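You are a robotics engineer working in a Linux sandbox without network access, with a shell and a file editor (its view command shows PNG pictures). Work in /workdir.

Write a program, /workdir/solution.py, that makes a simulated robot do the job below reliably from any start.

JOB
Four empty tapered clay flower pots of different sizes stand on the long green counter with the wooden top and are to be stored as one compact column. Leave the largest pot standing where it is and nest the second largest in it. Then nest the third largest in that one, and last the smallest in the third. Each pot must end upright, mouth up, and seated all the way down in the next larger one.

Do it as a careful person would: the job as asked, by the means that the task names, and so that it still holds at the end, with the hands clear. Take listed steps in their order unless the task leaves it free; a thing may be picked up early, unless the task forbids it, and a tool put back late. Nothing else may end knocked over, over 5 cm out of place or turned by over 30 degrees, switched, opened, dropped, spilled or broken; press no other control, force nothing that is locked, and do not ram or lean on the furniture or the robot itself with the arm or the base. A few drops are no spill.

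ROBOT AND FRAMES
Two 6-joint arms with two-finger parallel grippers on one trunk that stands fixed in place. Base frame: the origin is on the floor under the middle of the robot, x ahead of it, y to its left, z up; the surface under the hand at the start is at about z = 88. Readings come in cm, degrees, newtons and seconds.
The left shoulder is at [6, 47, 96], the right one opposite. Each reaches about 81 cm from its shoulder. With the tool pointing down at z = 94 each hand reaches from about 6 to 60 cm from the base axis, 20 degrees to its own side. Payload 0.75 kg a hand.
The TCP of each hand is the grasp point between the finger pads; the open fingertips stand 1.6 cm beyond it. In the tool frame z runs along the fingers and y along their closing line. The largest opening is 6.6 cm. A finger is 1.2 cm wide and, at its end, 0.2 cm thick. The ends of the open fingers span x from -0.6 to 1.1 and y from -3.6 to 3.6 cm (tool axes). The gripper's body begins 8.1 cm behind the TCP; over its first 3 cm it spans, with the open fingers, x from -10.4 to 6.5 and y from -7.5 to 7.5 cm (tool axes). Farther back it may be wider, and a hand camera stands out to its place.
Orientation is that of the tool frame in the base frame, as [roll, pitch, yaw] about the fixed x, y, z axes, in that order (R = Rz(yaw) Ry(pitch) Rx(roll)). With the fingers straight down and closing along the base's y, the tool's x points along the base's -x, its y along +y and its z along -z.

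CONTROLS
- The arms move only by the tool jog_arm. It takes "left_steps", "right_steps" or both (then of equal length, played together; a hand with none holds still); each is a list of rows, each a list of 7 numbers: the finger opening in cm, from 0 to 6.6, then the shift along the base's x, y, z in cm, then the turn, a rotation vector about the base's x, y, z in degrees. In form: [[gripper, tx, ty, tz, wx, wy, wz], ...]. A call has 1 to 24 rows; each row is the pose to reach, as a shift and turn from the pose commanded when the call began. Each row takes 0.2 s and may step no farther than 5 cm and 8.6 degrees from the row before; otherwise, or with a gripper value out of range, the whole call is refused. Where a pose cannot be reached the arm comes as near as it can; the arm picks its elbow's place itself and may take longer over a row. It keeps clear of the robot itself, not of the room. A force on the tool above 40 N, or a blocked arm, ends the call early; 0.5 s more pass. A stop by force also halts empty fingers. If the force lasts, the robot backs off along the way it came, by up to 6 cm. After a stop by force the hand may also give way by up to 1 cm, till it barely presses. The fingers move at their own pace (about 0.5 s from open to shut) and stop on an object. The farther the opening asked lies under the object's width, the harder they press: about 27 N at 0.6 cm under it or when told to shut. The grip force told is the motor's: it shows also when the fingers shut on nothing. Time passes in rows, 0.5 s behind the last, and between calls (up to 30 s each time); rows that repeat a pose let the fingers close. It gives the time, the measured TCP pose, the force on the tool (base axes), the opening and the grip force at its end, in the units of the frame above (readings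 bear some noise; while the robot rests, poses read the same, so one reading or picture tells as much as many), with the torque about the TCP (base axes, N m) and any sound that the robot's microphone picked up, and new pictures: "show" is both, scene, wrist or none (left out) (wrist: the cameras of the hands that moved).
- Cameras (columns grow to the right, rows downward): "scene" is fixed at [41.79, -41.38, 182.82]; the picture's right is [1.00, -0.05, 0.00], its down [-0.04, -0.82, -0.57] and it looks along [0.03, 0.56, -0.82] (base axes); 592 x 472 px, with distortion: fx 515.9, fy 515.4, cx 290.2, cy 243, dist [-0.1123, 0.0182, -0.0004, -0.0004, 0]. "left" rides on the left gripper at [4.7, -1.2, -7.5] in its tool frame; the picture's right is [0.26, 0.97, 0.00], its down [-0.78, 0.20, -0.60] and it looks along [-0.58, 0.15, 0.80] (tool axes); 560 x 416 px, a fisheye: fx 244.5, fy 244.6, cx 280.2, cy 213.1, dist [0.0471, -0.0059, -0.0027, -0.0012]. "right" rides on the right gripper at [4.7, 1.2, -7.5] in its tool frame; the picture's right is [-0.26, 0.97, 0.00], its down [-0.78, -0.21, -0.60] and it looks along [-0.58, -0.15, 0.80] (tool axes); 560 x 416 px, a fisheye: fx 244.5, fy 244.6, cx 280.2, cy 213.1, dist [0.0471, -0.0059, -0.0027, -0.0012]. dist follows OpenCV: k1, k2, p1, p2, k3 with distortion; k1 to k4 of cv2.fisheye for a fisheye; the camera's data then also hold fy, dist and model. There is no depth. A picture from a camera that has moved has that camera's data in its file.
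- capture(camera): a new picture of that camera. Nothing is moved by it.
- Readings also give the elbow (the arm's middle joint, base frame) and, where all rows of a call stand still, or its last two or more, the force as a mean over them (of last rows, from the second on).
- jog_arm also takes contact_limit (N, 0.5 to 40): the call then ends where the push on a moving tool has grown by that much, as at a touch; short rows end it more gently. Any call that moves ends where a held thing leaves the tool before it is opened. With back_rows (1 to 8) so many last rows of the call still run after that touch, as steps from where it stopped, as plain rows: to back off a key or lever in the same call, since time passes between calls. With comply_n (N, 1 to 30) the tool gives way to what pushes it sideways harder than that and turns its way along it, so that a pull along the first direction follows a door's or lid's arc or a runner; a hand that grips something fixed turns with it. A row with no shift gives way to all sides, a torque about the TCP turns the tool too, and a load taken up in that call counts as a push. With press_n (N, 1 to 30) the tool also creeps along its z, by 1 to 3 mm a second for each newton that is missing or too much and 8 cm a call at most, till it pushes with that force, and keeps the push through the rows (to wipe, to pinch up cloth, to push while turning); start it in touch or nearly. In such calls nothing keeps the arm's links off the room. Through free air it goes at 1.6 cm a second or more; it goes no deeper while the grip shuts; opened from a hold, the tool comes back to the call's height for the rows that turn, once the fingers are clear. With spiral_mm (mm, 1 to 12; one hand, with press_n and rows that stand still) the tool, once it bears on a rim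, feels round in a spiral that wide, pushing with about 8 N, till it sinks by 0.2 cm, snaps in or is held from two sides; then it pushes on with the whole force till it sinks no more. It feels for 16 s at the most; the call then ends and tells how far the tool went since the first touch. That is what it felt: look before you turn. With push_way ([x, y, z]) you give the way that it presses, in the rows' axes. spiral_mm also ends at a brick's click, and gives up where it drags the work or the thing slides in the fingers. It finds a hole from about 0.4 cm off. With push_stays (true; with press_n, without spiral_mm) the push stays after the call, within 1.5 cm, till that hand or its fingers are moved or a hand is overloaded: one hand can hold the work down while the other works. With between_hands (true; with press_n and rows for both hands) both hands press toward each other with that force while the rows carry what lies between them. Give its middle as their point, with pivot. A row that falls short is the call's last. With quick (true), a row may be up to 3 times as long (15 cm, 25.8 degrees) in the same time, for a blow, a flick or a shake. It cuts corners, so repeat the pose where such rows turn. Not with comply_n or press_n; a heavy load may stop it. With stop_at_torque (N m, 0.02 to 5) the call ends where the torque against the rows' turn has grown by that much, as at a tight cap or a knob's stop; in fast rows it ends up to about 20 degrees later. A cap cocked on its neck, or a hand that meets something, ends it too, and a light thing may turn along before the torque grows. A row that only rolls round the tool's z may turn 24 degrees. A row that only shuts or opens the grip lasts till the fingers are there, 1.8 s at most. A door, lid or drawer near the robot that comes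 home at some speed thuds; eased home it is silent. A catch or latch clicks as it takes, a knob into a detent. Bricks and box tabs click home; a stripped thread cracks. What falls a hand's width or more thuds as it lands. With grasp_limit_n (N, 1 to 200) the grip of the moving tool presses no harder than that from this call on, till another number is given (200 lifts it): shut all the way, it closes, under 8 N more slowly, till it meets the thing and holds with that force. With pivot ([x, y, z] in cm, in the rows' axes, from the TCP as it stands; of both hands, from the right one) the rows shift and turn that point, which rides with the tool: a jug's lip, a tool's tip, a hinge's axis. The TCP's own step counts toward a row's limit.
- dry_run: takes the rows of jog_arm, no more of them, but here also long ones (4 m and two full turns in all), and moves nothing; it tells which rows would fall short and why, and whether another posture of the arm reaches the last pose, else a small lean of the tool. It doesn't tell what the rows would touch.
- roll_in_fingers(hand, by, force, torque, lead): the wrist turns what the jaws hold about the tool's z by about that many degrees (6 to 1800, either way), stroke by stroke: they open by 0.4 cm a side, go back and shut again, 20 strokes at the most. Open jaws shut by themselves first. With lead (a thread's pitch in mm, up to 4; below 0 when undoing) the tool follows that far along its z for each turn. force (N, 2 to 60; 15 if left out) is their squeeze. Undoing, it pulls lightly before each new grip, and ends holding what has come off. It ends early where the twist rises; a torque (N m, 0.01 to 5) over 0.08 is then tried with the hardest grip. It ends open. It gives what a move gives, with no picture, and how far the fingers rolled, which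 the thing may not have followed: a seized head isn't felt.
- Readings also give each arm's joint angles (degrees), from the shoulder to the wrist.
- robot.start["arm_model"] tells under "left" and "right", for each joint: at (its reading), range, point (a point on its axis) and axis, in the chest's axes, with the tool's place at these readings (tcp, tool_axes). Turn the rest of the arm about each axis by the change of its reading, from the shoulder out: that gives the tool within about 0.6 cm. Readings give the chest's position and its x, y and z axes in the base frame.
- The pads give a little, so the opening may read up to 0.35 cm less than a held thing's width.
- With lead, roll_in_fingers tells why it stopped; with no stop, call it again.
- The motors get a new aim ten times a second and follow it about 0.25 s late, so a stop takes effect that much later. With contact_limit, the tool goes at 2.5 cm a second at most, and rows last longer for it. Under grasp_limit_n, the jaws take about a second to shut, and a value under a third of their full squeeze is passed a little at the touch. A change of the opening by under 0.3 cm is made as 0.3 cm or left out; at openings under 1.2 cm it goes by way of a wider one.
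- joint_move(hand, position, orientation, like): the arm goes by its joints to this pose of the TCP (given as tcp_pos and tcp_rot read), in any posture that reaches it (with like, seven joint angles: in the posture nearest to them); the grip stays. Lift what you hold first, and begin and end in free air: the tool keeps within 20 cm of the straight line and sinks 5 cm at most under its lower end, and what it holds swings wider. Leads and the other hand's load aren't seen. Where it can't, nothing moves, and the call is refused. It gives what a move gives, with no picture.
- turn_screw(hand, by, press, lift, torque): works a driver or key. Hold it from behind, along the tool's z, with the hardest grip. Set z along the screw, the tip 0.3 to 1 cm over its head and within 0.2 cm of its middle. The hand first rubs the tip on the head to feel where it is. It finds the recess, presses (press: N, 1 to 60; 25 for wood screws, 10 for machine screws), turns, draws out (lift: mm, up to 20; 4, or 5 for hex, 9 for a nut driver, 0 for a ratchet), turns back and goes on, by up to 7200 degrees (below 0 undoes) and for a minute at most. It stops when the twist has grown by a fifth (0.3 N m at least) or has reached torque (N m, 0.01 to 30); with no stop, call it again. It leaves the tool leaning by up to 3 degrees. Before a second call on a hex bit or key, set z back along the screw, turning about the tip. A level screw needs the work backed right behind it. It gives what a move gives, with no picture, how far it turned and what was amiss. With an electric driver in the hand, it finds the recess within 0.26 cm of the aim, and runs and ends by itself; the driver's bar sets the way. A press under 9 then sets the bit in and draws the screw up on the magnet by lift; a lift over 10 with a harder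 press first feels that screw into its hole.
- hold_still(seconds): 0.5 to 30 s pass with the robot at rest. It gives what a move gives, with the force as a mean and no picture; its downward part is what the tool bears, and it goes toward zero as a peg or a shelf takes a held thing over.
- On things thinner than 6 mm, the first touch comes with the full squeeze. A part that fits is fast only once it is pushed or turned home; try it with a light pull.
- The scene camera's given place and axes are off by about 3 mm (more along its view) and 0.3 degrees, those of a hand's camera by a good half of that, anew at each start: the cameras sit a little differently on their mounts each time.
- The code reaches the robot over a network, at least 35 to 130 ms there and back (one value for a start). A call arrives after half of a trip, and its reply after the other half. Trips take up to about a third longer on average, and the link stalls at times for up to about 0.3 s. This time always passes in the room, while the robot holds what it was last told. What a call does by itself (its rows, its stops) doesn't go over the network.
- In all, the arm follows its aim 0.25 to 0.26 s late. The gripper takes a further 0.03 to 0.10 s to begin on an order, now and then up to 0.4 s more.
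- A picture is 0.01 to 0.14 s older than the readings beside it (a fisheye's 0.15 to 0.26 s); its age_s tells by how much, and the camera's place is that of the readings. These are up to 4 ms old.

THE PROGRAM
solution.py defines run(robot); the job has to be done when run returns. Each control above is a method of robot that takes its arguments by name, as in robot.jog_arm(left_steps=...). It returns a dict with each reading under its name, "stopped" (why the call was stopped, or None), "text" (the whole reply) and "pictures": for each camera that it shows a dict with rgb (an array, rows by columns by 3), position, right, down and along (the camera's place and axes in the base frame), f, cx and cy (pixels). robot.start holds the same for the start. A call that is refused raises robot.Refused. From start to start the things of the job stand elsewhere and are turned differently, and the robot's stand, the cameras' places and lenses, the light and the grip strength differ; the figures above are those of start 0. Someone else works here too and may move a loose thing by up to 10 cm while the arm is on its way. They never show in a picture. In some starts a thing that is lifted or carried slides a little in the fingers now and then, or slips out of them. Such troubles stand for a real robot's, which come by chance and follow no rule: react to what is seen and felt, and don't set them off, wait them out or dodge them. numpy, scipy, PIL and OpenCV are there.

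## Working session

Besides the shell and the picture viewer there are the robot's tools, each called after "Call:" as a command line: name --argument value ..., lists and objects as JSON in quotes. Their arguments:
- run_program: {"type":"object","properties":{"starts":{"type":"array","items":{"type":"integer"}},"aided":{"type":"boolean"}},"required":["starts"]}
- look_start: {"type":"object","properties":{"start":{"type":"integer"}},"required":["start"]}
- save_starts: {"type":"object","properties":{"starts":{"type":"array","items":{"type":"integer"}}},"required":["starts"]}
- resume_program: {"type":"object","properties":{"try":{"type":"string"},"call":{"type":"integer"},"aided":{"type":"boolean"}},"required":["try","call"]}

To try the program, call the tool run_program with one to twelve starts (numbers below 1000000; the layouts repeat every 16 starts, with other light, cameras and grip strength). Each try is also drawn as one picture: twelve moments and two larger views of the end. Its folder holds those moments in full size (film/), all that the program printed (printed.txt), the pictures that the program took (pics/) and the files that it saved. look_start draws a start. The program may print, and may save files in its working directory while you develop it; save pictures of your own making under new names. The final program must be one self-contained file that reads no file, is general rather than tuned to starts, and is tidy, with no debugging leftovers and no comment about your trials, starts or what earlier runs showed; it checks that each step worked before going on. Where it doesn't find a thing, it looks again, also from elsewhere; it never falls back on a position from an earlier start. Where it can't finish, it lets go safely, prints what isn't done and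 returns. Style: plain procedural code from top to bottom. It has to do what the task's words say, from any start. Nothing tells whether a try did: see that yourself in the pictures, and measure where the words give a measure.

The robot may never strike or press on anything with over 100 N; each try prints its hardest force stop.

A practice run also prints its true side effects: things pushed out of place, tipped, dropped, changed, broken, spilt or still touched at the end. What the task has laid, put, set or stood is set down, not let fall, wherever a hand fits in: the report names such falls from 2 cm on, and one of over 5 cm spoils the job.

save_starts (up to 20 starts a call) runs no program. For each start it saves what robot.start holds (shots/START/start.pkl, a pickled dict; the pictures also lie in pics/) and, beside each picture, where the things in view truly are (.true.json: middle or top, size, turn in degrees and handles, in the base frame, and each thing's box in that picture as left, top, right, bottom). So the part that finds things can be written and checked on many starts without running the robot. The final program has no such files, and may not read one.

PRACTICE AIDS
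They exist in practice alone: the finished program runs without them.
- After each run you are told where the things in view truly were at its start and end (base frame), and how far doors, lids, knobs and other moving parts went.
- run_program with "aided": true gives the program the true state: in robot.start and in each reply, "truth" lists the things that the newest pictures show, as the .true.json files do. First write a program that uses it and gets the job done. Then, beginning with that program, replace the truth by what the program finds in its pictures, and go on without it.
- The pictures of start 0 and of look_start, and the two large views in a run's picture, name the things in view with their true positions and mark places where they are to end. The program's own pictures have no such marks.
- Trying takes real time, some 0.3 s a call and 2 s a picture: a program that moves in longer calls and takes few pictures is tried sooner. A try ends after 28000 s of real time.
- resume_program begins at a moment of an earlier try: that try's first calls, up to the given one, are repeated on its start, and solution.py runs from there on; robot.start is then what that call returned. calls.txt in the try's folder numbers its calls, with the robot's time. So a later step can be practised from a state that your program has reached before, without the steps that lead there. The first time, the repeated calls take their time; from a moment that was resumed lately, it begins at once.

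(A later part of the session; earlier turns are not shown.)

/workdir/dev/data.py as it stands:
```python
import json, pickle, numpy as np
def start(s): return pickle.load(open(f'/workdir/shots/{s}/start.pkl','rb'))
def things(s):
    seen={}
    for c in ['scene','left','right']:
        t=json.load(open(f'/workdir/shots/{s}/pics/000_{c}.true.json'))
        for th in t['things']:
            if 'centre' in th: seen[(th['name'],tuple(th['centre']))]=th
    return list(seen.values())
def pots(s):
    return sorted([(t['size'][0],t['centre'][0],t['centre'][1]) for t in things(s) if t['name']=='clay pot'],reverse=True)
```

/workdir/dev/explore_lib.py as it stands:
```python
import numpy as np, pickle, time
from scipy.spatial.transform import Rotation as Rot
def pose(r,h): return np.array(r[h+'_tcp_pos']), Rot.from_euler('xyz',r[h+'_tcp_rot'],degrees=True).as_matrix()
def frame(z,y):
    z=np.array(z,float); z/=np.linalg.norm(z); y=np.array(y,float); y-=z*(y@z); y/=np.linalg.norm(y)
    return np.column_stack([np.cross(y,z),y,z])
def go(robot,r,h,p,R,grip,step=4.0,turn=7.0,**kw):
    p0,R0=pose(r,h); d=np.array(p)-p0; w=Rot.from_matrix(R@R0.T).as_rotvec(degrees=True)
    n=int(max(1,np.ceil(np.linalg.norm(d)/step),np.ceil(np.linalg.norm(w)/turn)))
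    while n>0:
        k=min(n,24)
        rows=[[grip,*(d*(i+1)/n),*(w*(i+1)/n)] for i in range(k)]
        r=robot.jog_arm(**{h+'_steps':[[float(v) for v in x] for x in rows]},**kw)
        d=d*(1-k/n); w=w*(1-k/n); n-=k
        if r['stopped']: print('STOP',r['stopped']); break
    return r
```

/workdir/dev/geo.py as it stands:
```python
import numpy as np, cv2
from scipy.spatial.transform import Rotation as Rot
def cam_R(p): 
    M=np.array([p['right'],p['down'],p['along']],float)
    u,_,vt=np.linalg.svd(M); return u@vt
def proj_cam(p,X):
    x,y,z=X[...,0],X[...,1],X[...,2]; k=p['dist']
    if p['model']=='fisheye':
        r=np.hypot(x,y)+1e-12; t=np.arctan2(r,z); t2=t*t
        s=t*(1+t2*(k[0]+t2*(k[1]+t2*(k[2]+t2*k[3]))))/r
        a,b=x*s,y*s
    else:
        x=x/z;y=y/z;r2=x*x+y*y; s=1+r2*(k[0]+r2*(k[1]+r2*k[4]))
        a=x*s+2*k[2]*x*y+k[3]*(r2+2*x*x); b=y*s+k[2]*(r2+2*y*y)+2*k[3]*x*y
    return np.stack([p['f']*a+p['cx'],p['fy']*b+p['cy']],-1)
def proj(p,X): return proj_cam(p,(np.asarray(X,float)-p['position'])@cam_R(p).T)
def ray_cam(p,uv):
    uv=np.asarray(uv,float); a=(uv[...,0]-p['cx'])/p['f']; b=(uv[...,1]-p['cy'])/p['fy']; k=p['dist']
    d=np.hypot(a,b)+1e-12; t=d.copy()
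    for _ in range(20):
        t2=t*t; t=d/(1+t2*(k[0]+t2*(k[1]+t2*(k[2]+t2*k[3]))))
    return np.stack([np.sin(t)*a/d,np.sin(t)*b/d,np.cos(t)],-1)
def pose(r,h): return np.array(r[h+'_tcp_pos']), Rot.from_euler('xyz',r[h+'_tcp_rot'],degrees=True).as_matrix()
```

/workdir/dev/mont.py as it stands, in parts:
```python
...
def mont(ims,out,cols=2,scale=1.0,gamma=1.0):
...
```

View /workdir/tmp/a.png

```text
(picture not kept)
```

```bash
cd /workdir; ls . dev runs; grep -n -v '^low ' runs/004_start8/printed.txt | cut -c1-330 | sed -n '7p;22,28p'
```

```text
.:
dev
pics
runs
shots
solution.py
start0
tmp

dev:
data.py
explore_lib.py
geo.py
mont.py
prof.py

runs:
002_start0
003_start0
004_start8
7:lower [45.65, 0.27, 108.65] [179.9, 26.9, 126.0] F [1.0, -2.0, 1.3] op 1.01 33.1 | [42.7, -2.2, 104.6] 2 [100.3, 108.9] | [46.6, -5.0, 92.9] 0 
27:end [46.51, -0.09, 107.52] [179.8, 27.1, 126.4] F [-3.4, 1.9, 1.8] op 1.01 32.9 | [43.6, -2.6, 103.4] 2 [99.1, 107.7] | [46.6, -5.0, 92.9] 0 
28:open [46.53, -0.06, 107.56] [179.9, 27.2, 126.5] F [-2.5, 2.0, 1.7] op 1.33 1.4 | [44.4, -2.9, 101.7] 14 [96.2, 107.2] | [46.5, -4.7, 93.1] 3 
29:up [46.54, -0.07, 107.57] [179.9, 27.3, 126.5] F [-2.4, 2.1, 1.6] op 1.33 0.6 | [44.4, -2.9, 101.7] 14 [96.3, 107.2] | [46.5, -4.7, 93.1] 3 
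30:pre [49.07, -25.89, 97.44] [-179.7, 25.0, -157.5] F [-3.0, -0.7, 2.8] op 2.99 0.0 | [50.2, -28.8, 91.1] 0 [88.0, 94.3] | [46.6, -5.0, 92.9] 0 
31:down [48.94, -25.79, 94.75] [-180.0, 25.0, -157.5] F [3.7, 1.1, 6.9] op 2.99 0.0 | [50.2, -28.8, 91.1] 0 [88.0, 94.3] | [46.6, -5.0, 92.9] 0 
32:at [48.94, -25.8, 94.61] [-180.0, 24.9, -157.5] F [2.6, 1.9, 5.3] op 2.99 0.0 | [50.2, -28.8, 91.1] 0 [88.0, 94.3] | [46.6, -5.0, 92.9] 0 
33:shut [48.99, -25.83, 94.62] [180.0, 25.1, -157.3] F [1.5, 1.7, 8.6] op 0.65 32.9 | [50.1, -28.6, 91.1] 0 [88.0, 94.3] | [46.6, -5.0, 92.9] 0 
```

```bash
cd /workdir; cat dev/explore_lib.py > solution.py; cat >> solution.py <<'EOF'
SH={'left':np.array([6,47,96.]),'right':np.array([6,-47,96.])}
UP=np.array([0,0,1.])
def run(robot):
    r=robot.start
    log=[]
    h='right'
    cp,cR=pose(r,h)
    def cmd(p,R,tag,step=3,hold=0):
        nonlocal r,cp,cR
        d=p-cp; w=Rot.from_matrix(R@cR.T).as_rotvec(degrees=True)
        n=int(max(1,np.ceil(np.linalg.norm(d)/step),np.ceil(np.linalg.norm(w)/7)))
        rows=[[3.0,*map(float,d*(i+1)/n),*map(float,w*(i+1)/n)] for i in range(n)]
        rows+=[rows[-1]]*hold
        r=robot.jog_arm(right_steps=rows)
        cp,cR=p,R
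        mp,mR=pose(r,h)
        log.append((tag,p,R,{k:v for k,v in r.items() if k not in('pictures',)}))
        if r['stopped']: cp,cR=mp,mR
    az=np.radians(55); u=np.array([np.cos(az),np.sin(az),0]); v=np.cross(UP,u)
    for wd,th in ((50,30),(55,35),(57,40),(58.5,40),(59.5,40)):
        t=np.radians(th); R=frame(u*np.sin(t)-UP*np.cos(t),v)
        hz=8+20*np.cos(t); d=np.sqrt(wd**2-hz**2)+20*np.sin(t)
        p=SH[h]+u*d+UP*8
        cmd(p-u*5,R,f'{wd} back')
        cmd(p,R,f'{wd} out')
        cmd(p,R,f'{wd} stay')
        cmd(p,R,f'{wd} stay2s',hold=8)
        cmd(p-UP*1,R,f'{wd} down1',1)
        cmd(p-UP*2,R,f'{wd} down2',1)
        cmd(p-UP*4,R,f'{wd} down4',1)
        cmd(p,R,f'{wd} up',1)
        cmd(p+v*.5,R,f'{wd} left.5',1)
        cmd(p+v*2,R,f'{wd} left2',1)
        cmd(p,R,f'{wd} right',1)
        cmd(p-u*.5,R,f'{wd} in.5',1)
        cmd(p-u*2,R,f'{wd} in2',1)
    pickle.dump(log,open('log.pkl','wb'))
EOF
cat > dev/track.py <<'EOF'
import pickle,sys,numpy as np
from geo import *
az=np.radians(55); u=np.array([np.cos(az),np.sin(az),0]); v=np.cross([0,0,1],u); B=np.array([u,v,[0,0,1]])
np.set_printoptions(suppress=True,precision=2,linewidth=200,floatmode='fixed',sign=' ')
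Ls=[pickle.load(open(f+'/log.pkl','rb')) for f in sys.argv[1:]]
for rows in zip(*Ls):
    s=f'{rows[0][0]:12s}'
    for tag,p,R,r in rows:
        mp,mR=pose(r,'right')
        s+=f" e{B@(mp-p)} w{np.round(B@Rot.from_matrix(mR@R.T).as_rotvec(degrees=True),1)[1]:5.1f} F{np.round(B@r['right_contact_force']).astype(int)}{'STOP' if r['stopped'] else ''} |"
    print(s)
EOF
```

```text
(no output)
```

Call:
run_program --starts '[8,1,23]'

```text
start 8: the program ran to its end; ended at 67 s after 65 calls; force stops 0; side effects: none; picture: runs/005_start8/film.png
truly, at the start (base frame, cm): clay pot middle [32.8, 4.8, 92.0], turned -7.0 degrees; clay pot top [46.6, -5.0, 88.5], turned 82.0 degrees; clay pot middle [50.2, -28.8, 91.1], turned 179.0 degrees; clay pot top [32.8, 4.8, 88.5], turned -7.0 degrees; clay pot middle [36.1, -31.2, 90.7], turned -96.0 degrees; clay pot top [50.2, -28.8, 88.5], turned 179.0 degrees; batter jug middle [36.9, 39.8, 93.0], turned 30.0 degrees; waffle iron lid middle [47.8, 67.0, 98.0], turned to -0.0 degrees (shut 0.0, open 105.0); waffle iron middle [49.5, 67.0, 92.7], turned -90.0 degrees; coffee mill crank middle [65.6, -33.8, 109.5], turned to 0.0 degrees (shut 0.0, open 360.0); clay pot middle [46.6, -5.0, 92.9], turned 82.0 degrees; cream jug middle [62.6, 32.6, 94.0], turned 10.0 degrees
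truly, at the end (base frame, cm): clay pot middle [32.8, 4.8, 92.0], turned -7.0 degrees; clay pot top [46.6, -5.0, 88.5], turned 82.0 degrees; clay pot middle [50.2, -28.8, 91.1], turned 179.0 degrees; clay pot top [32.8, 4.8, 88.5], turned -7.0 degrees; clay pot middle [36.1, -31.2, 90.7], turned -96.0 degrees; clay pot middle [46.6, -5.0, 92.9], turned 82.0 degrees; batter jug middle [36.9, 39.8, 93.0], turned 30.0 degrees; Bouchons drawer middle [49.2, 25.0, 75.6], slid to 0.0 (shut 0.0, open 40.9); waffle iron lid middle [47.8, 67.0, 98.0], turned to -0.0 degrees (shut 0.0, open 105.0); cream jug middle [62.6, 32.6, 94.0], turned 10.0 degrees; waffle iron middle [49.5, 67.0, 92.7], turned -90.0 degrees; Serviettes drawer middle [49.1, 25.0, 63.7], slid to 0.0 (shut 0.0, open 40.9)
truly, parts that move: waffle iron lid turns from 0 (shut) to 105 (open) degrees: -0 at the start, -0 to -0 on the way, -0 at the end; coffee mill crank turns from 0 (shut) to 360 (open) degrees: 0 at the start, 0 to 0 on the way, 0 at the end; Bougies drawer slides from 0 (shut) to 409 (open) mm: 0 at the start, 0 to 0 on the way, 0 at the end; Bouchons drawer slides from 0 (shut) to 409 (open) mm: 0 at the start, 0 to 0 on the way, 0 at the end; Serviettes drawer slides from 0 (shut) to 409 (open) mm: 0 at the start, 0 to 0 on the way, 0 at the end

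start 1: the program ran to its end; ended at 68 s after 65 calls; force stops 0; side effects: none; picture: runs/005_start1/film.png
truly, at the start (base frame, cm): clay pot middle [29.2, -0.5, 92.0], turned 57.0 degrees; clay pot top [50.3, -6.0, 88.5], turned 122.0 degrees; clay pot middle [55.9, -26.6, 91.1], turned -19.0 degrees; clay pot top [29.2, -0.5, 88.5], turned 57.0 degrees; clay pot middle [36.6, -26.7, 90.7], turned 53.0 degrees; clay pot top [55.9, -26.6, 88.5], turned -19.0 degrees; batter jug middle [36.9, 39.8, 93.0], turned 30.0 degrees; waffle iron lid middle [47.8, 67.0, 98.0], turned to -0.0 degrees (shut 0.0, open 105.0); coffee mill crank middle [65.5, -33.8, 109.5], turned to 0.0 degrees (shut 0.0, open 360.0); waffle iron middle [49.5, 67.0, 92.7], turned -90.0 degrees; clay pot middle [50.3, -6.0, 92.9], turned 122.0 degrees; cream jug middle [62.6, 32.6, 94.0], turned 10.0 degrees
truly, at the end (base frame, cm): clay pot middle [29.2, -0.5, 92.0], turned 57.0 degrees; clay pot top [50.3, -6.0, 88.5], turned 122.0 degrees; clay pot middle [55.9, -26.6, 91.1], turned -19.0 degrees; clay pot top [29.2, -0.5, 88.5], turned 57.0 degrees; clay pot middle [36.6, -26.7, 90.7], turned 53.0 degrees; clay pot top [55.9, -26.6, 88.5], turned -19.0 degrees; clay pot middle [50.3, -6.0, 92.9], turned 122.0 degrees; batter jug middle [36.9, 39.8, 93.0], turned 30.0 degrees; Bouchons drawer middle [49.2, 25.0, 75.6], slid to 0.0 (shut 0.0, open 40.9); waffle iron lid middle [47.8, 67.0, 98.0], turned to -0.0 degrees (shut 0.0, open 105.0); cream jug middle [62.6, 32.6, 94.0], turned 10.0 degrees; waffle iron middle [49.5, 67.0, 92.7], turned -90.0 degrees
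truly, parts that move: waffle iron lid turns from 0 (shut) to 105 (open) degrees: -0 at the start, -0 to -0 on the way, -0 at the end; coffee mill crank turns from 0 (shut) to 360 (open) degrees: 0 at the start, 0 to 0 on the way, 0 at the end; Bougies drawer slides from 0 (shut) to 409 (open) mm: 0 at the start, 0 to 0 on the way, 0 at the end; Bouchons drawer slides from 0 (shut) to 409 (open) mm: 0 at the start, 0 to 0 on the way, 0 at the end; Serviettes drawer slides from 0 (shut) to 409 (open) mm: 0 at the start, 0 to 0 on the way, 0 at the end

start 23: the program ran to its end; ended at 69 s after 65 calls; force stops 0; side effects: none; picture: runs/005_start23/film.png
truly, at the start (base frame, cm): clay pot middle [37.6, -3.9, 92.0], turned -115.0 degrees; clay pot middle [63.9, -33.9, 91.1], turned -96.0 degrees; clay pot top [37.6, -3.9, 88.5], turned -115.0 degrees; clay pot middle [36.1, -21.4, 90.7], turned -45.0 degrees; clay pot top [63.9, -33.9, 88.5], turned -96.0 degrees; batter jug middle [41.9, 39.8, 93.0], turned 30.0 degrees; waffle iron lid middle [52.8, 67.0, 98.0], turned to -0.0 degrees (shut 0.0, open 105.0); clay pot middle [50.7, -10.3, 92.9], turned 92.0 degrees; waffle iron middle [54.5, 67.0, 92.7], turned -90.0 degrees; coffee mill crank middle [70.5, -33.8, 109.5], turned to 0.0 degrees (shut 0.0, open 360.0)
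truly, at the end (base frame, cm): clay pot middle [37.6, -3.9, 92.0], turned -115.0 degrees; clay pot middle [63.9, -33.9, 91.1], turned -96.0 degrees; clay pot top [37.6, -3.9, 88.5], turned -115.0 degrees; clay pot middle [36.1, -21.4, 90.7], turned -45.0 degrees; clay pot top [63.9, -33.9, 88.5], turned -96.0 degrees; clay pot middle [50.7, -10.3, 92.9], turned 92.0 degrees; batter jug middle [41.9, 39.8, 93.0], turned 30.0 degrees; Bouchons drawer middle [54.2, 25.0, 75.6], slid to 0.0 (shut 0.0, open 40.9); waffle iron lid middle [52.8, 67.0, 98.0], turned to -0.0 degrees (shut 0.0, open 105.0); cream jug middle [67.6, 32.6, 94.0], turned 10.0 degrees; waffle iron middle [54.5, 67.0, 92.7], turned -90.0 degrees; Serviettes drawer middle [54.1, 25.0, 63.7], slid to 0.0 (shut 0.0, open 40.9)
truly, parts that move: waffle iron lid turns from 0 (shut) to 105 (open) degrees: -0 at the start, -0 to -0 on the way, -0 at the end; coffee mill crank turns from 0 (shut) to 360 (open) degrees: 0 at the start, 0 to 0 on the way, 0 at the end; Bougies drawer slides from 0 (shut) to 409 (open) mm: 0 at the start, 0 to 0 on the way, 0 at the end; Bouchons drawer slides from 0 (shut) to 409 (open) mm: 0 at the start, 0 to 0 on the way, 0 at the end; Serviettes drawer slides from 0 (shut) to 409 (open) mm: 0 at the start, 0 to 0 on the way, 0 at the end
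```

```bash
cd /workdir/dev; python3 track.py ../runs/005_start8 ../runs/005_start1 ../runs/005_start23 | sed -n '14,65p'
```

```text
55 back      e[-0.91  0.21 -0.52] w  1.0 F[-18   1  -5] | e[-0.66 -0.00 -0.47] w  0.9 F[-16  -1  -4] | e[-0.61  0.10 -0.51] w  0.9 F[-15   1  -4] |
55 out       e[-0.63  0.22 -0.86] w  0.6 F[-22   0  -8] | e[-0.39 -0.04 -0.54] w  0.5 F[-20   0  -7] | e[-0.45  0.08 -0.50] w  0.5 F[-20   1  -5] |
55 stay      e[-0.45  0.23 -0.83] w  0.5 F[-24   1  -8] | e[-0.29 -0.05 -0.48] w  0.4 F[-20  -1  -6] | e[-0.33  0.08 -0.45] w  0.5 F[-21   1  -6] |
55 stay2s    e[-0.41  0.22 -0.78] w  0.5 F[-19   1  -6] | e[-0.26 -0.04 -0.46] w  0.4 F[-17   0  -6] | e[-0.30  0.08 -0.42] w  0.5 F[-17   0  -5] |
55 down1     e[-0.29  0.20 -0.19] w  0.0 F[ 6  1  8] | e[-0.18 -0.06 -0.06] w  0.2 F[ 3  0  6] | e[-0.21  0.06  0.00] w  0.1 F[ 3  0  7] |
55 down2     e[-0.23  0.22 -0.02] w  0.0 F[ 5  1  7] | e[-0.18 -0.08 -0.02] w  0.1 F[ 3  0  6] | e[-0.27  0.07 -0.08] w  0.2 F[ 5  0  6] |
55 down4     e[-0.30  0.22 -0.07] w  0.0 F[ 5  1  7] | e[-0.22 -0.07  0.02] w  0.1 F[ 3 -1  6] | e[-0.23  0.06  0.06] w  0.1 F[ 3  0  6] |
55 up        e[-0.34  0.16 -1.26] w  1.0 F[-20   1  -8] | e[-0.26 -0.04 -0.95] w  0.8 F[-17  -1  -6] | e[-0.26  0.04 -1.07] w  0.9 F[-17   0  -6] |
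55 left.5    e[-0.28 -0.19 -1.02] w  0.8 F[-22  -1  -8] | e[-0.25 -0.16 -0.82] w  0.7 F[-19  -1  -7] | e[-0.27 -0.15 -0.94] w  0.9 F[-13  -1  -5] |
55 left2     e[-0.31 -0.20 -0.85] w  0.7 F[-23  -1  -8] | e[-0.23 -0.10 -0.73] w  0.6 F[-17  -2  -6] | e[-0.24 -0.12 -0.82] w  0.7 F[-18  -1  -6] |
55 right     e[-0.26  0.24 -0.82] w  0.7 F[-14   1  -4] | e[-0.22  0.23 -0.73] w  0.7 F[-16   0  -6] | e[-0.21  0.16 -0.82] w  0.7 F[-14   1  -5] |
55 in.5      e[-0.01  0.18 -1.65] w  1.5 F[ 21   0   6] | e[-0.01  0.20 -1.59] w  1.7 F[ 17   1   5] | e[ 0.06  0.12 -1.60] w  1.6 F[ 17   1   5] |
55 in2       e[ 0.21  0.20 -2.23] w  2.2 F[ 25   0   5] | e[ 0.13  0.14 -2.33] w  2.4 F[ 23   2   3] | e[ 0.16  0.09 -2.25] w  2.3 F[ 22   0   3] |
57 back      e[ 0.07  0.19 -2.27] w  2.4 F[ 24   0   4] | e[ 0.04  0.10 -2.37] w  2.5 F[ 22   1   4] | e[ 0.05  0.13 -2.41] w  2.5 F[ 22   0   2] |
57 out       e[-0.56  0.24 -0.71] w  0.7 F[-26   0  -8] | e[-0.43  0.01 -0.63] w  0.4 F[-23   0  -6] | e[-0.43  0.12 -0.61] w  0.6 F[-22   0  -6] |
57 stay      e[-0.44  0.22 -0.69] w  0.7 F[-27   1  -9] | e[-0.27  0.04 -0.61] w  0.4 F[-25  -1  -8] | e[-0.32  0.10 -0.57] w  0.5 F[-24   0  -6] |
57 stay2s    e[-0.41  0.19 -0.64] w  0.7 F[-22   0  -6] | e[-0.24  0.04 -0.59] w  0.4 F[-20   0  -5] | e[-0.30  0.09 -0.54] w  0.4 F[-19   0  -6] |
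57 down1     e[-0.35  0.20 -0.29] w  0.4 F[ 9  1  7] | e[-0.16  0.01 -0.13] w  0.2 F[ 5  0  7] | e[-0.19  0.07 -0.16] w  0.2 F[ 4  0  6] |
57 down2     e[-0.36  0.17 -0.35] w  0.5 F[ 10   1   7] | e[-0.19  0.02 -0.30] w  0.3 F[ 3  0  6] | e[-0.19  0.07 -0.18] w  0.3 F[ 4  1  6] |
57 down4     e[-0.31  0.18  0.05] w  0.1 F[ 7  1  7] | e[-0.23  0.00 -0.32] w  0.3 F[ 6 -1  6] | e[-0.23  0.07 -0.07] w  0.2 F[ 3  1  6] |
57 up        e[-0.27  0.13 -0.78] w  0.7 F[-28   1  -8] | e[-0.28  0.03 -0.83] w  0.6 F[-21   0  -7] | e[-0.27  0.06 -0.77] w  0.6 F[-23   0  -7] |
57 left.5    e[-0.27 -0.17 -0.72] w  0.7 F[-28  -2  -8] | e[-0.24 -0.16 -0.75] w  0.5 F[-24   0  -8] | e[-0.25 -0.03 -0.59] w  0.5 F[-24  -1  -6] |
57 left2     e[-0.21 -0.14 -0.79] w  0.7 F[-27  -2  -9] | e[-0.27 -0.21 -0.68] w  0.4 F[-20  -2  -6] | e[-0.22 -0.12 -0.47] w  0.5 F[-17  -1  -4] |
57 right     e[-0.17  0.17 -0.82] w  0.7 F[-2  1  2] | e[-0.24  0.18 -0.65] w  0.4 F[-12   0  -2] | e[-0.20  0.19 -0.50] w  0.5 F[-5  0  0] |
57 in.5      e[ 0.15  0.12 -1.66] w  1.5 F[ 20   1   7] | e[ 0.04  0.16 -1.68] w  1.4 F[ 19   1   5] | e[ 0.02  0.16 -1.76] w  1.7 F[ 19   0   5] |
57 in2       e[ 0.18  0.11 -2.52] w  2.4 F[ 28   1   5] | e[ 0.10  0.16 -2.69] w  2.4 F[ 25   0   4] | e[ 0.08  0.12 -2.66] w  2.5 F[ 26   1   3] |
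58.5 back    e[ 0.27  0.09 -2.39] w  2.4 F[ 27   0   4] | e[ 0.11  0.15 -2.58] w  2.3 F[ 24   1   3] | e[ 0.14  0.11 -2.49] w  2.4 F[ 23   0   3] |
58.5 out     e[-0.43  0.12 -0.70] w  0.8 F[-31   0  -9] | e[-0.33  0.16 -0.68] w  0.5 F[-25   1  -7] | e[-0.36  0.10 -0.68] w  0.6 F[-25   0  -7] |
58.5 stay    e[-0.38  0.12 -0.67] w  0.7 F[-31   0 -10] | e[-0.26  0.16 -0.65] w  0.4 F[-27   0  -7] | e[-0.22  0.11 -0.64] w  0.5 F[-28   1  -8] |
58.5 stay2s  e[-0.34  0.15 -0.64] w  0.7 F[-25   0  -8] | e[-0.23  0.14 -0.63] w  0.4 F[-23   1  -6] | e[-0.20  0.09 -0.62] w  0.5 F[-24   1  -6] |
58.5 down1   e[-0.23  0.14 -0.19] w  0.4 F[ 10   1   7] | e[-0.17  0.12 -0.67] w  0.6 F[10 -1  7] | e[-0.12  0.08 -0.73] w  0.7 F[ 10   0   7] |
58.5 down2   e[-0.14  0.14 -0.14] w  0.3 F[ 8  0  7] | e[-0.12  0.10 -0.75] w  0.7 F[ 9  1  7] | e[-0.07  0.07 -0.71] w  0.7 F[ 10   0   6] |
58.5 down4   e[-0.22  0.14 -0.50] w  0.7 F[ 11   0   7] | e[-0.19  0.08 -1.21] w  1.1 F[ 15   0   6] | e[-0.16  0.06 -1.13] w  1.1 F[ 12   0   4] |
58.5 up      e[-0.33  0.08 -0.68] w  0.7 F[-31   1  -9] | e[-0.27  0.10 -0.84] w  0.6 F[-25   0  -9] | e[-0.21  0.08 -0.75] w  0.6 F[-25   0  -7] |
58.5 left.5  e[-0.28 -0.34 -0.65] w  0.7 F[-32  -1 -10] | e[-0.19 -0.19 -0.59] w  0.4 F[-19  -1  -5] | e[-0.19 -0.07 -0.71] w  0.6 F[-22  -1  -6] |
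58.5 left2   e[-0.20 -0.21 -0.70] w  0.7 F[-33  -1  -9] | e[-0.17 -0.15 -0.55] w  0.4 F[-28  -3  -9] | e[-0.21 -0.13 -0.59] w  0.5 F[-16  -2  -3] |
58.5 right   e[-0.19  0.20 -0.72] w  0.7 F[-21   1  -6] | e[-0.19  0.22 -0.56] w  0.4 F[-8  0  0] | e[-0.15  0.17 -0.61] w  0.5 F[-17   1  -4] |
58.5 in.5    e[ 0.09  0.19 -1.98] w  1.9 F[ 27   1   7] | e[ 0.03  0.19 -2.45] w  2.1 F[ 27   2   6] | e[ 0.05  0.14 -2.32] w  2.1 F[25 -1  5] |
58.5 in2     e[ 0.13  0.11 -2.84] w  2.5 F[ 32   0   7] | e[ 0.11  0.15 -2.87] w  2.5 F[ 30   0   4] | e[ 0.12  0.14 -2.79] w  2.5 F[ 28   0   4] |
59.5 back    e[ 0.11  0.08 -2.40] w  2.4 F[ 27   1   6] | e[ 0.15  0.14 -2.66] w  2.4 F[ 24   1   3] | e[ 0.11  0.11 -2.49] w  2.4 F[ 25   2   4] |
59.5 out     e[-0.32 -0.02 -0.72] w  0.8 F[-30   1 -10] | e[-0.30  0.13 -0.67] w  0.5 F[-26   0  -8] | e[-0.29  0.12 -0.64] w  0.6 F[-27   1  -7] |
59.5 stay    e[-0.24 -0.04 -0.69] w  0.8 F[-34   1 -11] | e[-0.15  0.14 -0.71] w  0.4 F[-30   1 -10] | e[-0.16  0.12 -0.62] w  0.5 F[-29   0  -8] |
59.5 stay2s  e[-0.23 -0.06 -0.65] w  0.7 F[-27   1  -8] | e[-0.14  0.12 -0.69] w  0.4 F[-25   0  -7] | e[-0.14  0.10 -0.60] w  0.5 F[-25   0  -7] |
59.5 down1   e[-0.15 -0.07 -0.75] w  0.9 F[ 17   1   8] | e[-0.14  0.09 -1.65] w  1.4 F[ 19   0   6] | e[-0.08  0.09 -1.26] w  1.1 F[ 16   1   7] |
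59.5 down2   e[-0.11 -0.05 -1.23] w  1.3 F[ 22   0   8] | e[-0.06  0.07 -1.98] w  1.7 F[23 -1  7] | e[-0.07  0.08 -1.78] w  1.6 F[ 21   0   6] |
59.5 down4   e[-0.08 -0.06 -1.59] w  1.5 F[ 23   0   6] | e[-0.04  0.08 -2.56] w  2.1 F[ 26   0   4] | e[-0.15  0.09 -2.67] w  2.4 F[ 28   0   3] |
59.5 up      e[-0.22 -0.07 -0.90] w  0.9 F[-32  -1  -9] | e[-0.19  0.09 -0.90] w  0.6 F[-28   0  -9] | e[-0.22  0.08 -1.30] w  1.0 F[-22   0  -8] |
59.5 left.5  e[-0.18 -0.14 -0.68] w  0.8 F[-22  -1  -6] | e[-0.13 -0.14 -0.59] w  0.4 F[-9 -1  0] | e[-0.19 -0.07 -0.79] w  0.6 F[-19  -1  -5] |
59.5 left2   e[-0.20 -0.10 -0.68] w  0.7 F[-33  -2 -10] | e[-0.11 -0.19 -0.57] w  0.4 F[-30  -2  -9] | e[-0.12 -0.13 -0.68] w  0.6 F[-30  -2  -9] |
59.5 right   e[-0.14  0.12 -0.74] w  0.8 F[-35   0 -10] | e[-0.08  0.19 -0.72] w  0.5 F[ 8  1  6] | e[-0.11  0.22 -0.68] w  0.6 F[-1  1  3] |
59.5 in.5    e[ 0.15  0.13 -2.29] w  2.1 F[ 31   1   7] | e[ 0.13  0.19 -3.21] w  2.7 F[ 35   1   6] | e[ 0.11  0.18 -3.10] w  2.7 F[ 34   0   5] |
59.5 in2     e[ 0.11  0.10 -2.90] w  2.6 F[ 34   0   6] | e[ 0.19  0.16 -2.95] w  2.5 F[ 30   1   6] | e[ 0.15  0.15 -2.89] w  2.6 F[ 30   1   5] |
```

```bash
cd /workdir/dev; cat > kin.py <<'EOF'
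import numpy as np
from scipy.spatial.transform import Rotation as Rot
SH={'left':np.array([6,47,96.]),'right':np.array([6,-47,96.])}
L1,L2,L3=30.58,30.0,19.97
def ik(h,p,R):
    w=p-L3*R[:,2]-SH[h]; d=np.linalg.norm(w)
    bend=np.arccos(np.clip((d*d-L1*L1-L2*L2)/(2*L1*L2),-1,1))
    az=np.arctan2(w[1],w[0]); sh=np.arctan2(np.hypot(w[0],w[1]),w[2])-np.arctan2(L2*np.sin(bend),L1+L2*np.cos(bend))
    F=Rot.from_euler('ZY',[az,sh+bend]).as_matrix()
    return np.degrees(np.r_[az,sh,bend,Rot.from_matrix(F.T@R).as_euler('ZYZ')])
EOF
python3 -c "
from kin import *; from geo import pose
import pickle
np.set_printoptions(suppress=True,precision=2,linewidth=200,floatmode='fixed',sign=' ')
for s in (8,23):
  L=pickle.load(open(f'../runs/005_start{s}/log.pkl','rb')); prev=None
  for tag,p,R,r in L[:26]+L[39:52]:
    qc=ik('right',p,R); qm=ik('right',*pose(r,'right'))
    if prev is not None and (s==8 or tag.startswith('55')): print(f'{tag:12s}',(qc-prev).round(1),'lag',qc-qm)
    prev=qc
  print(qm, r['right_joint angles'])
"
```

```text
50 out       [  0.00   9.60 -13.10   0.00   3.50   0.00] lag [ 0.13  0.80 -2.11 -0.44  0.72  0.37]
50 stay      [ 0.00  0.00  0.00  0.00  0.00  0.00] lag [ 0.15  0.63 -1.79 -0.46  0.66  0.39]
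50 stay2s    [ 0.00  0.00  0.00  0.00  0.00  0.00] lag [ 0.15  0.57 -1.61 -0.45  0.54  0.39]
50 down1     [ 0.00  0.20  1.70  0.00 -1.80 -0.00] lag [ 0.14  0.47 -0.31 -0.52 -0.16  0.52]
50 down2     [ 0.00  0.20  1.60 -0.00 -1.80  0.00] lag [ 0.15  0.42 -0.43 -0.54  0.01  0.55]
50 down4     [ 0.00  0.70  2.90 -0.00 -3.60 -0.00] lag [ 0.12  0.36 -0.16 -0.61 -0.30  0.68]
50 up        [ 0.00 -1.10 -6.10  0.00  7.20 -0.00] lag [ 0.16 -0.75 -1.80 -0.64  0.84  0.60]
50 left.5    [ 0.70  0.00 -0.00 -0.40  0.00  0.80] lag [ 0.53 -0.73 -1.65 -0.93  0.78  0.99]
50 left2     [ 2.00  0.10 -0.10 -1.20  0.10  2.40] lag [ 0.30 -0.56 -1.53 -0.72  0.61  0.63]
50 right     [-2.70 -0.10  0.10  1.60 -0.10 -3.20] lag [-0.19 -0.67 -1.28 -0.44  0.45  0.17]
50 in.5      [-0.00 -1.00  1.40  0.00 -0.40 -0.00] lag [-0.09 -1.43 -0.54 -0.50  0.06  0.29]
50 in2       [ 0.00 -2.90  4.10 -0.00 -1.20  0.00] lag [-0.09 -1.43 -0.41 -0.50  0.04  0.30]
55 back      [ 0.00  6.50 -7.50 -0.00 -4.00  0.00] lag [-0.02  1.18 -2.36 -0.72  0.18  0.53]
55 out       [  0.00  11.00 -17.30   0.00   6.20  -0.00] lag [-0.03  1.10 -3.22 -0.66  1.52  0.44]
55 stay      [ 0.00  0.00  0.00  0.00  0.00  0.00] lag [-0.05  0.74 -2.61 -0.65  1.37  0.42]
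55 stay2s    [ 0.00  0.00  0.00  0.00  0.00  0.00] lag [-0.03  0.66 -2.38 -0.66  1.22  0.43]
55 down1     [ 0.00 -0.00  1.90 -0.00 -1.90  0.00] lag [-0.00  0.67 -1.46 -0.69  0.79  0.49]
55 down2     [ 0.00  0.10  1.80 -0.00 -1.90 -0.00] lag [-0.03  0.52 -0.89 -0.69  0.37  0.48]
55 down4     [ 0.00  0.30  3.30  0.00 -3.60  0.00] lag [-0.03  0.65 -1.21 -0.72  0.56  0.53]
55 up        [ 0.00 -0.40 -7.00  0.00  7.40 -0.00] lag [ 0.04  0.14 -2.27 -0.71  1.12  0.52]
55 left.5    [ 0.60  0.00 -0.00 -0.40  0.00  0.70] lag [ 0.42  0.14 -1.88 -0.90  0.94  0.85]
55 left2     [ 1.70  0.10 -0.20 -1.20  0.10  2.10] lag [ 0.42  0.31 -1.86 -0.85  0.88  0.87]
55 right     [-2.30 -0.10  0.20  1.60 -0.10 -2.80] lag [-0.10  0.15 -1.55 -0.49  0.70  0.28]
55 in.5      [ 0.00 -1.20  2.00 -0.00 -0.80  0.00] lag [ 0.02 -1.04 -0.88 -0.69  0.43  0.49]
55 in2       [ 0.00 -3.50  5.50  0.00 -2.10 -0.00] lag [-0.01 -2.08 -0.13 -0.69  0.01  0.49]
58.5 back    [-0.00  3.10 -3.00 -0.00 -5.10 -0.00] lag [ 0.16 -2.35  0.29 -1.01 -0.34  0.87]
58.5 out     [  0.00  14.00 -24.00  -0.00  10.00  -0.00] lag [ 0.11  0.99 -2.80 -0.87  1.00  0.64]
58.5 stay    [ 0.00  0.00  0.00  0.00  0.00  0.00] lag [ 0.12  0.91 -2.63 -0.88  1.02  0.64]
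58.5 stay2s  [ 0.00  0.00  0.00  0.00  0.00  0.00] lag [ 0.09  0.79 -2.35 -0.86  0.86  0.61]
58.5 down1   [ 0.00 -0.40  2.70  0.00 -2.30 -0.00] lag [ 0.10  0.45 -1.00 -0.88  0.15  0.65]
58.5 down2   [ 0.00 -0.30  2.40 -0.00 -2.10  0.00] lag [ 0.10  0.22 -0.53 -0.90  0.01  0.68]
58.5 down4   [ 0.00 -0.20  4.20  0.00 -4.00 -0.00] lag [ 0.10  0.07 -0.79 -0.95  0.01  0.77]
58.5 up      [ 0.00  0.90 -9.30 -0.00  8.40 -0.00] lag [ 0.12  0.74 -2.35 -0.76  0.90  0.58]
58.5 left.5  [ 0.50  0.00 -0.00 -0.40  0.00  0.60] lag [ 0.59  0.57 -1.98 -1.16  0.71  1.07]
58.5 left2   [ 1.60  0.10 -0.20 -1.20  0.10  1.90] lag [ 0.44  0.36 -1.69 -1.01  0.67  0.92]
58.5 right   [-2.10 -0.10  0.30  1.60 -0.10 -2.50] lag [-0.01  0.28 -1.59 -0.66  0.61  0.42]
58.5 in.5    [ 0.00 -1.80  3.20 -0.00 -1.40  0.00] lag [ 0.01 -1.50 -0.32 -0.68 -0.09  0.46]
58.5 in2     [ 0.00 -4.60  8.10 -0.00 -3.50 -0.00] lag [ 0.13 -2.05 -0.82 -0.92  0.37  0.74]
[54.87 47.32 42.17  0.92 53.02 -0.74] [54.9, 36.1, 0.0, 53.3, 0.8, 53.2, -0.7]
55 back      [ 0.00  6.50 -7.50 -0.00 -4.00  0.00] lag [ 0.14  0.65 -1.59 -0.87  0.05  0.51]
55 out       [  0.00  11.00 -17.30   0.00   6.20  -0.00] lag [ 0.12  0.76 -2.00 -0.74  0.75  0.44]
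55 stay      [ 0.00  0.00  0.00  0.00  0.00  0.00] lag [ 0.12  0.46 -1.43 -0.74  0.47  0.44]
55 stay2s    [ 0.00  0.00  0.00  0.00  0.00  0.00] lag [ 0.13  0.39 -1.26 -0.74  0.36  0.44]
55 down1     [ 0.00 -0.00  1.90 -0.00 -1.90  0.00] lag [ 0.16  0.43 -0.68 -0.78  0.14  0.50]
55 down2     [ 0.00  0.10  1.80 -0.00 -1.90 -0.00] lag [ 0.14  0.48 -0.87 -0.79  0.18  0.52]
55 down4     [ 0.00  0.30  3.30  0.00 -3.60  0.00] lag [ 0.13  0.46 -0.60 -0.74  0.04  0.43]
55 up        [ 0.00 -0.40 -7.00  0.00  7.40 -0.00] lag [ 0.18  0.01 -1.73 -0.78  0.81  0.51]
55 left.5    [ 0.60  0.00 -0.00 -0.40  0.00  0.70] lag [ 0.37  0.06 -1.55 -0.85  0.60  0.61]
55 left2     [ 1.70  0.10 -0.20 -1.20  0.10  2.10] lag [ 0.36  0.15 -1.54 -0.92  0.73  0.70]
55 right     [-2.30 -0.10  0.20  1.60 -0.10 -2.80] lag [-0.01  0.05 -1.38 -0.53  0.63  0.21]
55 in.5      [ 0.00 -1.20  2.00 -0.00 -0.80  0.00] lag [ 0.04 -1.27 -0.38 -0.57  0.05  0.28]
55 in2       [ 0.00 -3.50  5.50  0.00 -2.10 -0.00] lag [ 0.08 -2.02 -0.23 -0.61 -0.05  0.35]
[55.03 47.31 42.09  0.35 53.11 -0.18] [55.0, 36.1, 0.0, 53.2, 0.4, 53.3, -0.2]
```

```bash
cd /workdir/dev; cat > rect.py <<'EOF'
import cv2, numpy as np
from geo import *
def rect(p,o,ea,eb,ra,rb,S,grid=5,gamma=.5):
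    a=np.arange(*ra,1/S); b=np.arange(*rb,1/S); A,B=np.meshgrid(a,b)
    X=np.array(o)+A[...,None]*np.array(ea)+B[...,None]*np.array(eb)
    uv=proj(p,X).astype(np.float32)
    im=cv2.remap(p['rgb'][:,:,::-1],uv[...,0],uv[...,1],cv2.INTER_CUBIC)
    im=(255*(im/255.)**gamma).astype(np.uint8)
    for k in range(-100,100,grid):
        x=int((k-ra[0])*S); y=int((k-rb[0])*S); c=(0,255,0) if k==0 else (255,200,0)
        cv2.line(im,(x,0),(x,9999),c,1); cv2.line(im,(0,y),(9999,y),c,1)
    return im
EOF
python3 -c "
from rect import *; from data import *; from mont import mont
import pickle
o=[]
d=start(6); t,R=pose(d,'right'); o.append(rect(d['pictures']['scene'],t,R[:,0],R[:,2],(-17,18),(-32,3),12))
d=start(15); t,R=pose(d,'left'); o.append(rect(d['pictures']['scene'],t,R[:,0],R[:,2],(-17,18),(-32,3),12))
L=pickle.load(open('../runs/002_start0/log.pkl','rb')); p=L[0][2]['pictures']['left']
R=Rot.from_euler('xyz',[179.8,0,179.8],degrees=True).as_matrix(); o.append(rect(p,[34.59,-8.51,113.08],R[:,0],R[:,2],(-17,18),(-32,3),12))
# mill: origin = crank pivot
for s,piv in ((9,[69.7,-10,109.5]),(3,[69.7,-20,109.5])):
    o.append(rect(start(s)['pictures']['scene'],piv,[1,0,0],[0,0,-1],(-15,20),(-22,24),10))
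o.append(rect(start(0)['pictures']['right'],[79,-15,109.5],[0,-1,0],[0,0,-1],(-17,18),(-22,24),10))
mont(o,'../tmp/a.png',3)
"
```

```text
(no output)
```

View /workdir/tmp/a.png

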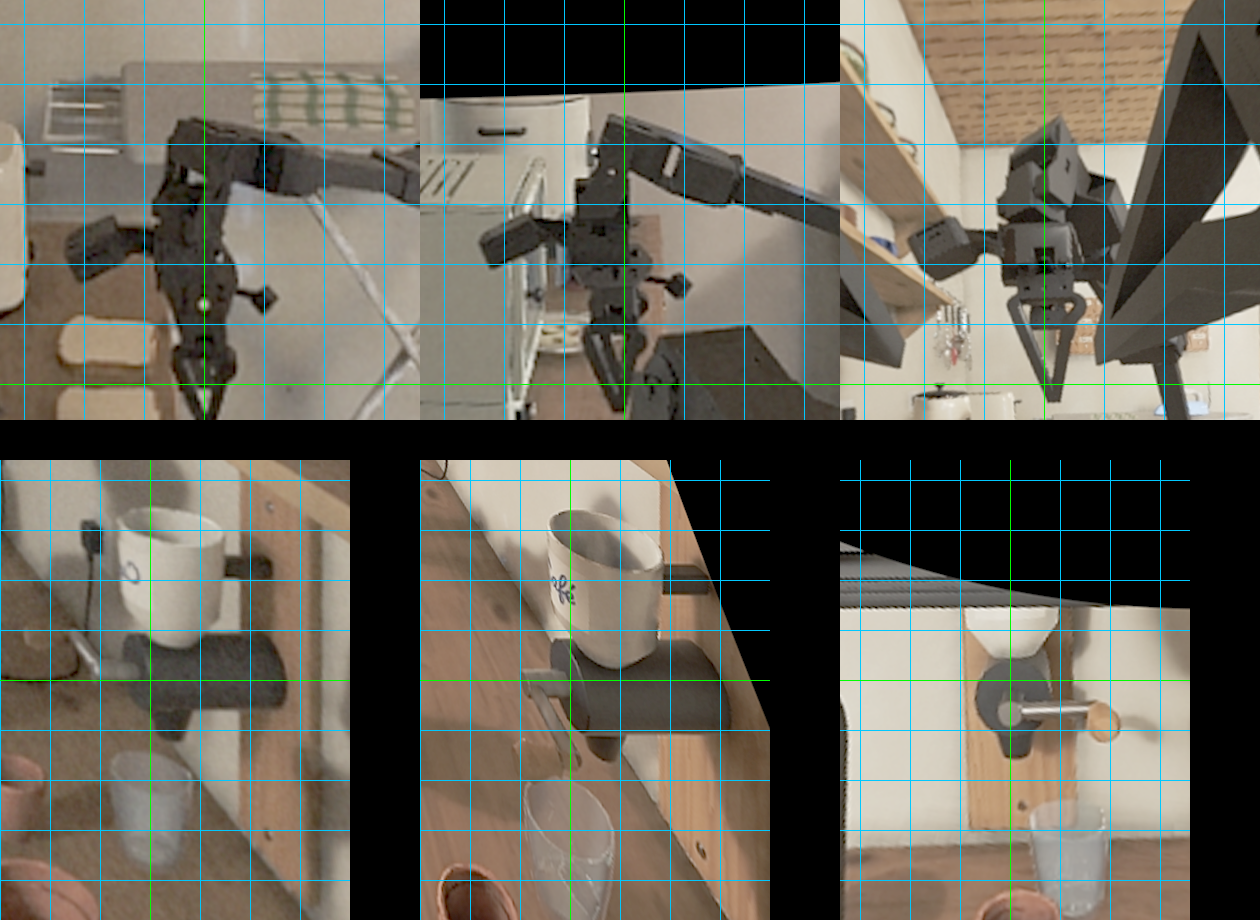

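```bash
cd /workdir/dev; cat > col.py <<'EOF'
from data import *; from geo import *
import cv2
def mask(p,x,y,D,g):
    f=np.linspace(0,6.283,40); R=D/2; H=.9*D
    X=np.vstack([np.c_[x+(r+g)*np.cos(f),y+(r+g)*np.sin(f),f*0+z] for r,z in ((R,88+H+g*.5),(.63*R,88-g))])
    m=np.zeros(p['rgb'].shape[:2],np.uint8); cv2.fillConvexPoly(m,cv2.convexHull(proj(p,X).round().astype(np.int32)),1); return m>0
S=[]
for s in range(16):
    p=start(s)['pictures']['scene']; f=cv2.GaussianBlur(p['rgb'].astype(np.float32),(0,0),.8)
    ins=sum(mask(p,x,y,D,-.9) for D,x,y in pots(s))>0
    out=(sum(mask(p,x,y,D,6) for D,x,y in pots(s))>0)&~(sum(mask(p,x,y,D,1.2) for D,x,y in pots(s))>0)
    l=np.log(f+6); warm=(l[...,0]-l[...,2])>.45
    S.append((f[ins&warm],f[out&warm]))
def ev(fn):
    E=[];T=[]
    for a,b in S:
        fa,fb=fn(a),fn(b); m=np.median(fb); ths=np.linspace(m,np.median(fa),40)
        e=[(fa<t).mean()+(fb>t).mean() for t in ths]; E.append(min(e)); T.append((m,ths[np.argmin(e)]-m,np.median(fa)-m))
    T=np.array(T); return np.mean(E).round(4),np.max(E).round(3),'wood',T[:,0].min().round(2),T[:,0].max().round(2),'thr',T[:,1].min().round(3),T[:,1].max().round(3),'gap',T[:,2].min().round(3),T[:,2].max().round(3)
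for c in (2,6,12):
  for k in (0,.3,.5,.8,1.1):
    print(c,k,*ev(lambda f:(lambda l:l[:,0]-(1+k)*l[:,1]+k*l[:,2])(np.log(f+c))))
for c in (2,8): print('hue',*ev(lambda f:(f[:,0]-f[:,1])/(f[:,0]-f[:,2]+c)))
for q in (.02,.04,-.02): print('lum',q,*ev(lambda f:(lambda l:l[:,0]-1.6*l[:,1]+.6*l[:,2]-q*l[:,1])(np.log(f+3))))
EOF
python3 col.py
python3 -c "
from data import *; from geo import *
from scipy.optimize import least_squares
# glass base / rim centres picked in the scene pictures
for s,uv,piv in ((2,(457,737-472),(74.7,-30)),(3,(1054-592,822-472),(69.7,-20)),(9,(717-592,229),(69.7,-10)),(10,(130,685-472),(74.7,-20)),(13,(699-592,194),(69.7,-40)),(15,(1094-592,848-472),(69.7,-30)),(11,(830-592,618-472),(74.7,-15))):
    p=start(s)['pictures']['scene']
    print(s,least_squares(lambda x:proj(p,[x[0],x[1],97])-uv,[70,-20]).x.round(1),piv)
"
```

```text
2 0 0.0521 0.125 wood 0.34 0.53 thr 0.044 0.078 gap 0.146 0.382
2 0.3 0.0275 0.113 wood 0.23 0.39 thr 0.047 0.083 gap 0.167 0.337
2 0.5 0.0228 0.12 wood 0.16 0.3 thr 0.045 0.106 gap 0.177 0.307
2 0.8 0.0357 0.143 wood 0.05 0.16 thr 0.048 0.118 gap 0.183 0.29
2 1.1 0.0774 0.189 wood -0.08 0.04 thr 0.054 0.122 gap 0.176 0.318
6 0 0.0693 0.152 wood 0.32 0.51 thr 0.042 0.081 gap 0.134 0.242
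6 0.3 0.0371 0.131 wood 0.22 0.38 thr 0.044 0.084 gap 0.154 0.249
6 0.5 0.0279 0.129 wood 0.16 0.29 thr 0.046 0.092 gap 0.166 0.253
6 0.8 0.0294 0.137 wood 0.06 0.16 thr 0.051 0.116 gap 0.173 0.272
6 1.1 0.0446 0.157 wood -0.05 0.05 thr 0.051 0.12 gap 0.18 0.299
12 0 0.1395 0.216 wood 0.29 0.47 thr 0.033 0.078 gap 0.109 0.178
12 0.3 0.0727 0.163 wood 0.2 0.36 thr 0.037 0.081 gap 0.127 0.205
12 0.5 0.0474 0.147 wood 0.15 0.28 thr 0.041 0.083 gap 0.138 0.223
12 0.8 0.0317 0.139 wood 0.07 0.16 thr 0.046 0.098 gap 0.153 0.247
12 1.1 0.0327 0.142 wood -0.03 0.06 thr 0.051 0.106 gap 0.168 0.271
hue 0.0781 0.178 wood 0.55 0.63 thr 0.027 0.078 gap 0.07 0.168
hue 0.4843 1.033 wood 0.46 0.58 thr 0.0 0.079 gap -0.006 0.14
lum 0.02 0.0191 0.113 wood 0.05 0.17 thr 0.051 0.107 gap 0.181 0.313
lum 0.04 0.0167 0.102 wood -0.03 0.08 thr 0.048 0.1 gap 0.186 0.341
lum -0.02 0.033 0.144 wood 0.21 0.33 thr 0.049 0.109 gap 0.169 0.268
2 [ 74.5 -30.9] (74.7, -30)
3 [ 68.5 -21.9] (69.7, -20)
9 [ 71.7 -15.1] (69.7, -10)
10 [ 82.9 -13.5] (74.7, -20)
13 [ 68.9 -39.9] (69.7, -40)
15 [ 69.5 -30.6] (69.7, -30)
11 [ 78.2 -18.6] (74.7, -15)
```

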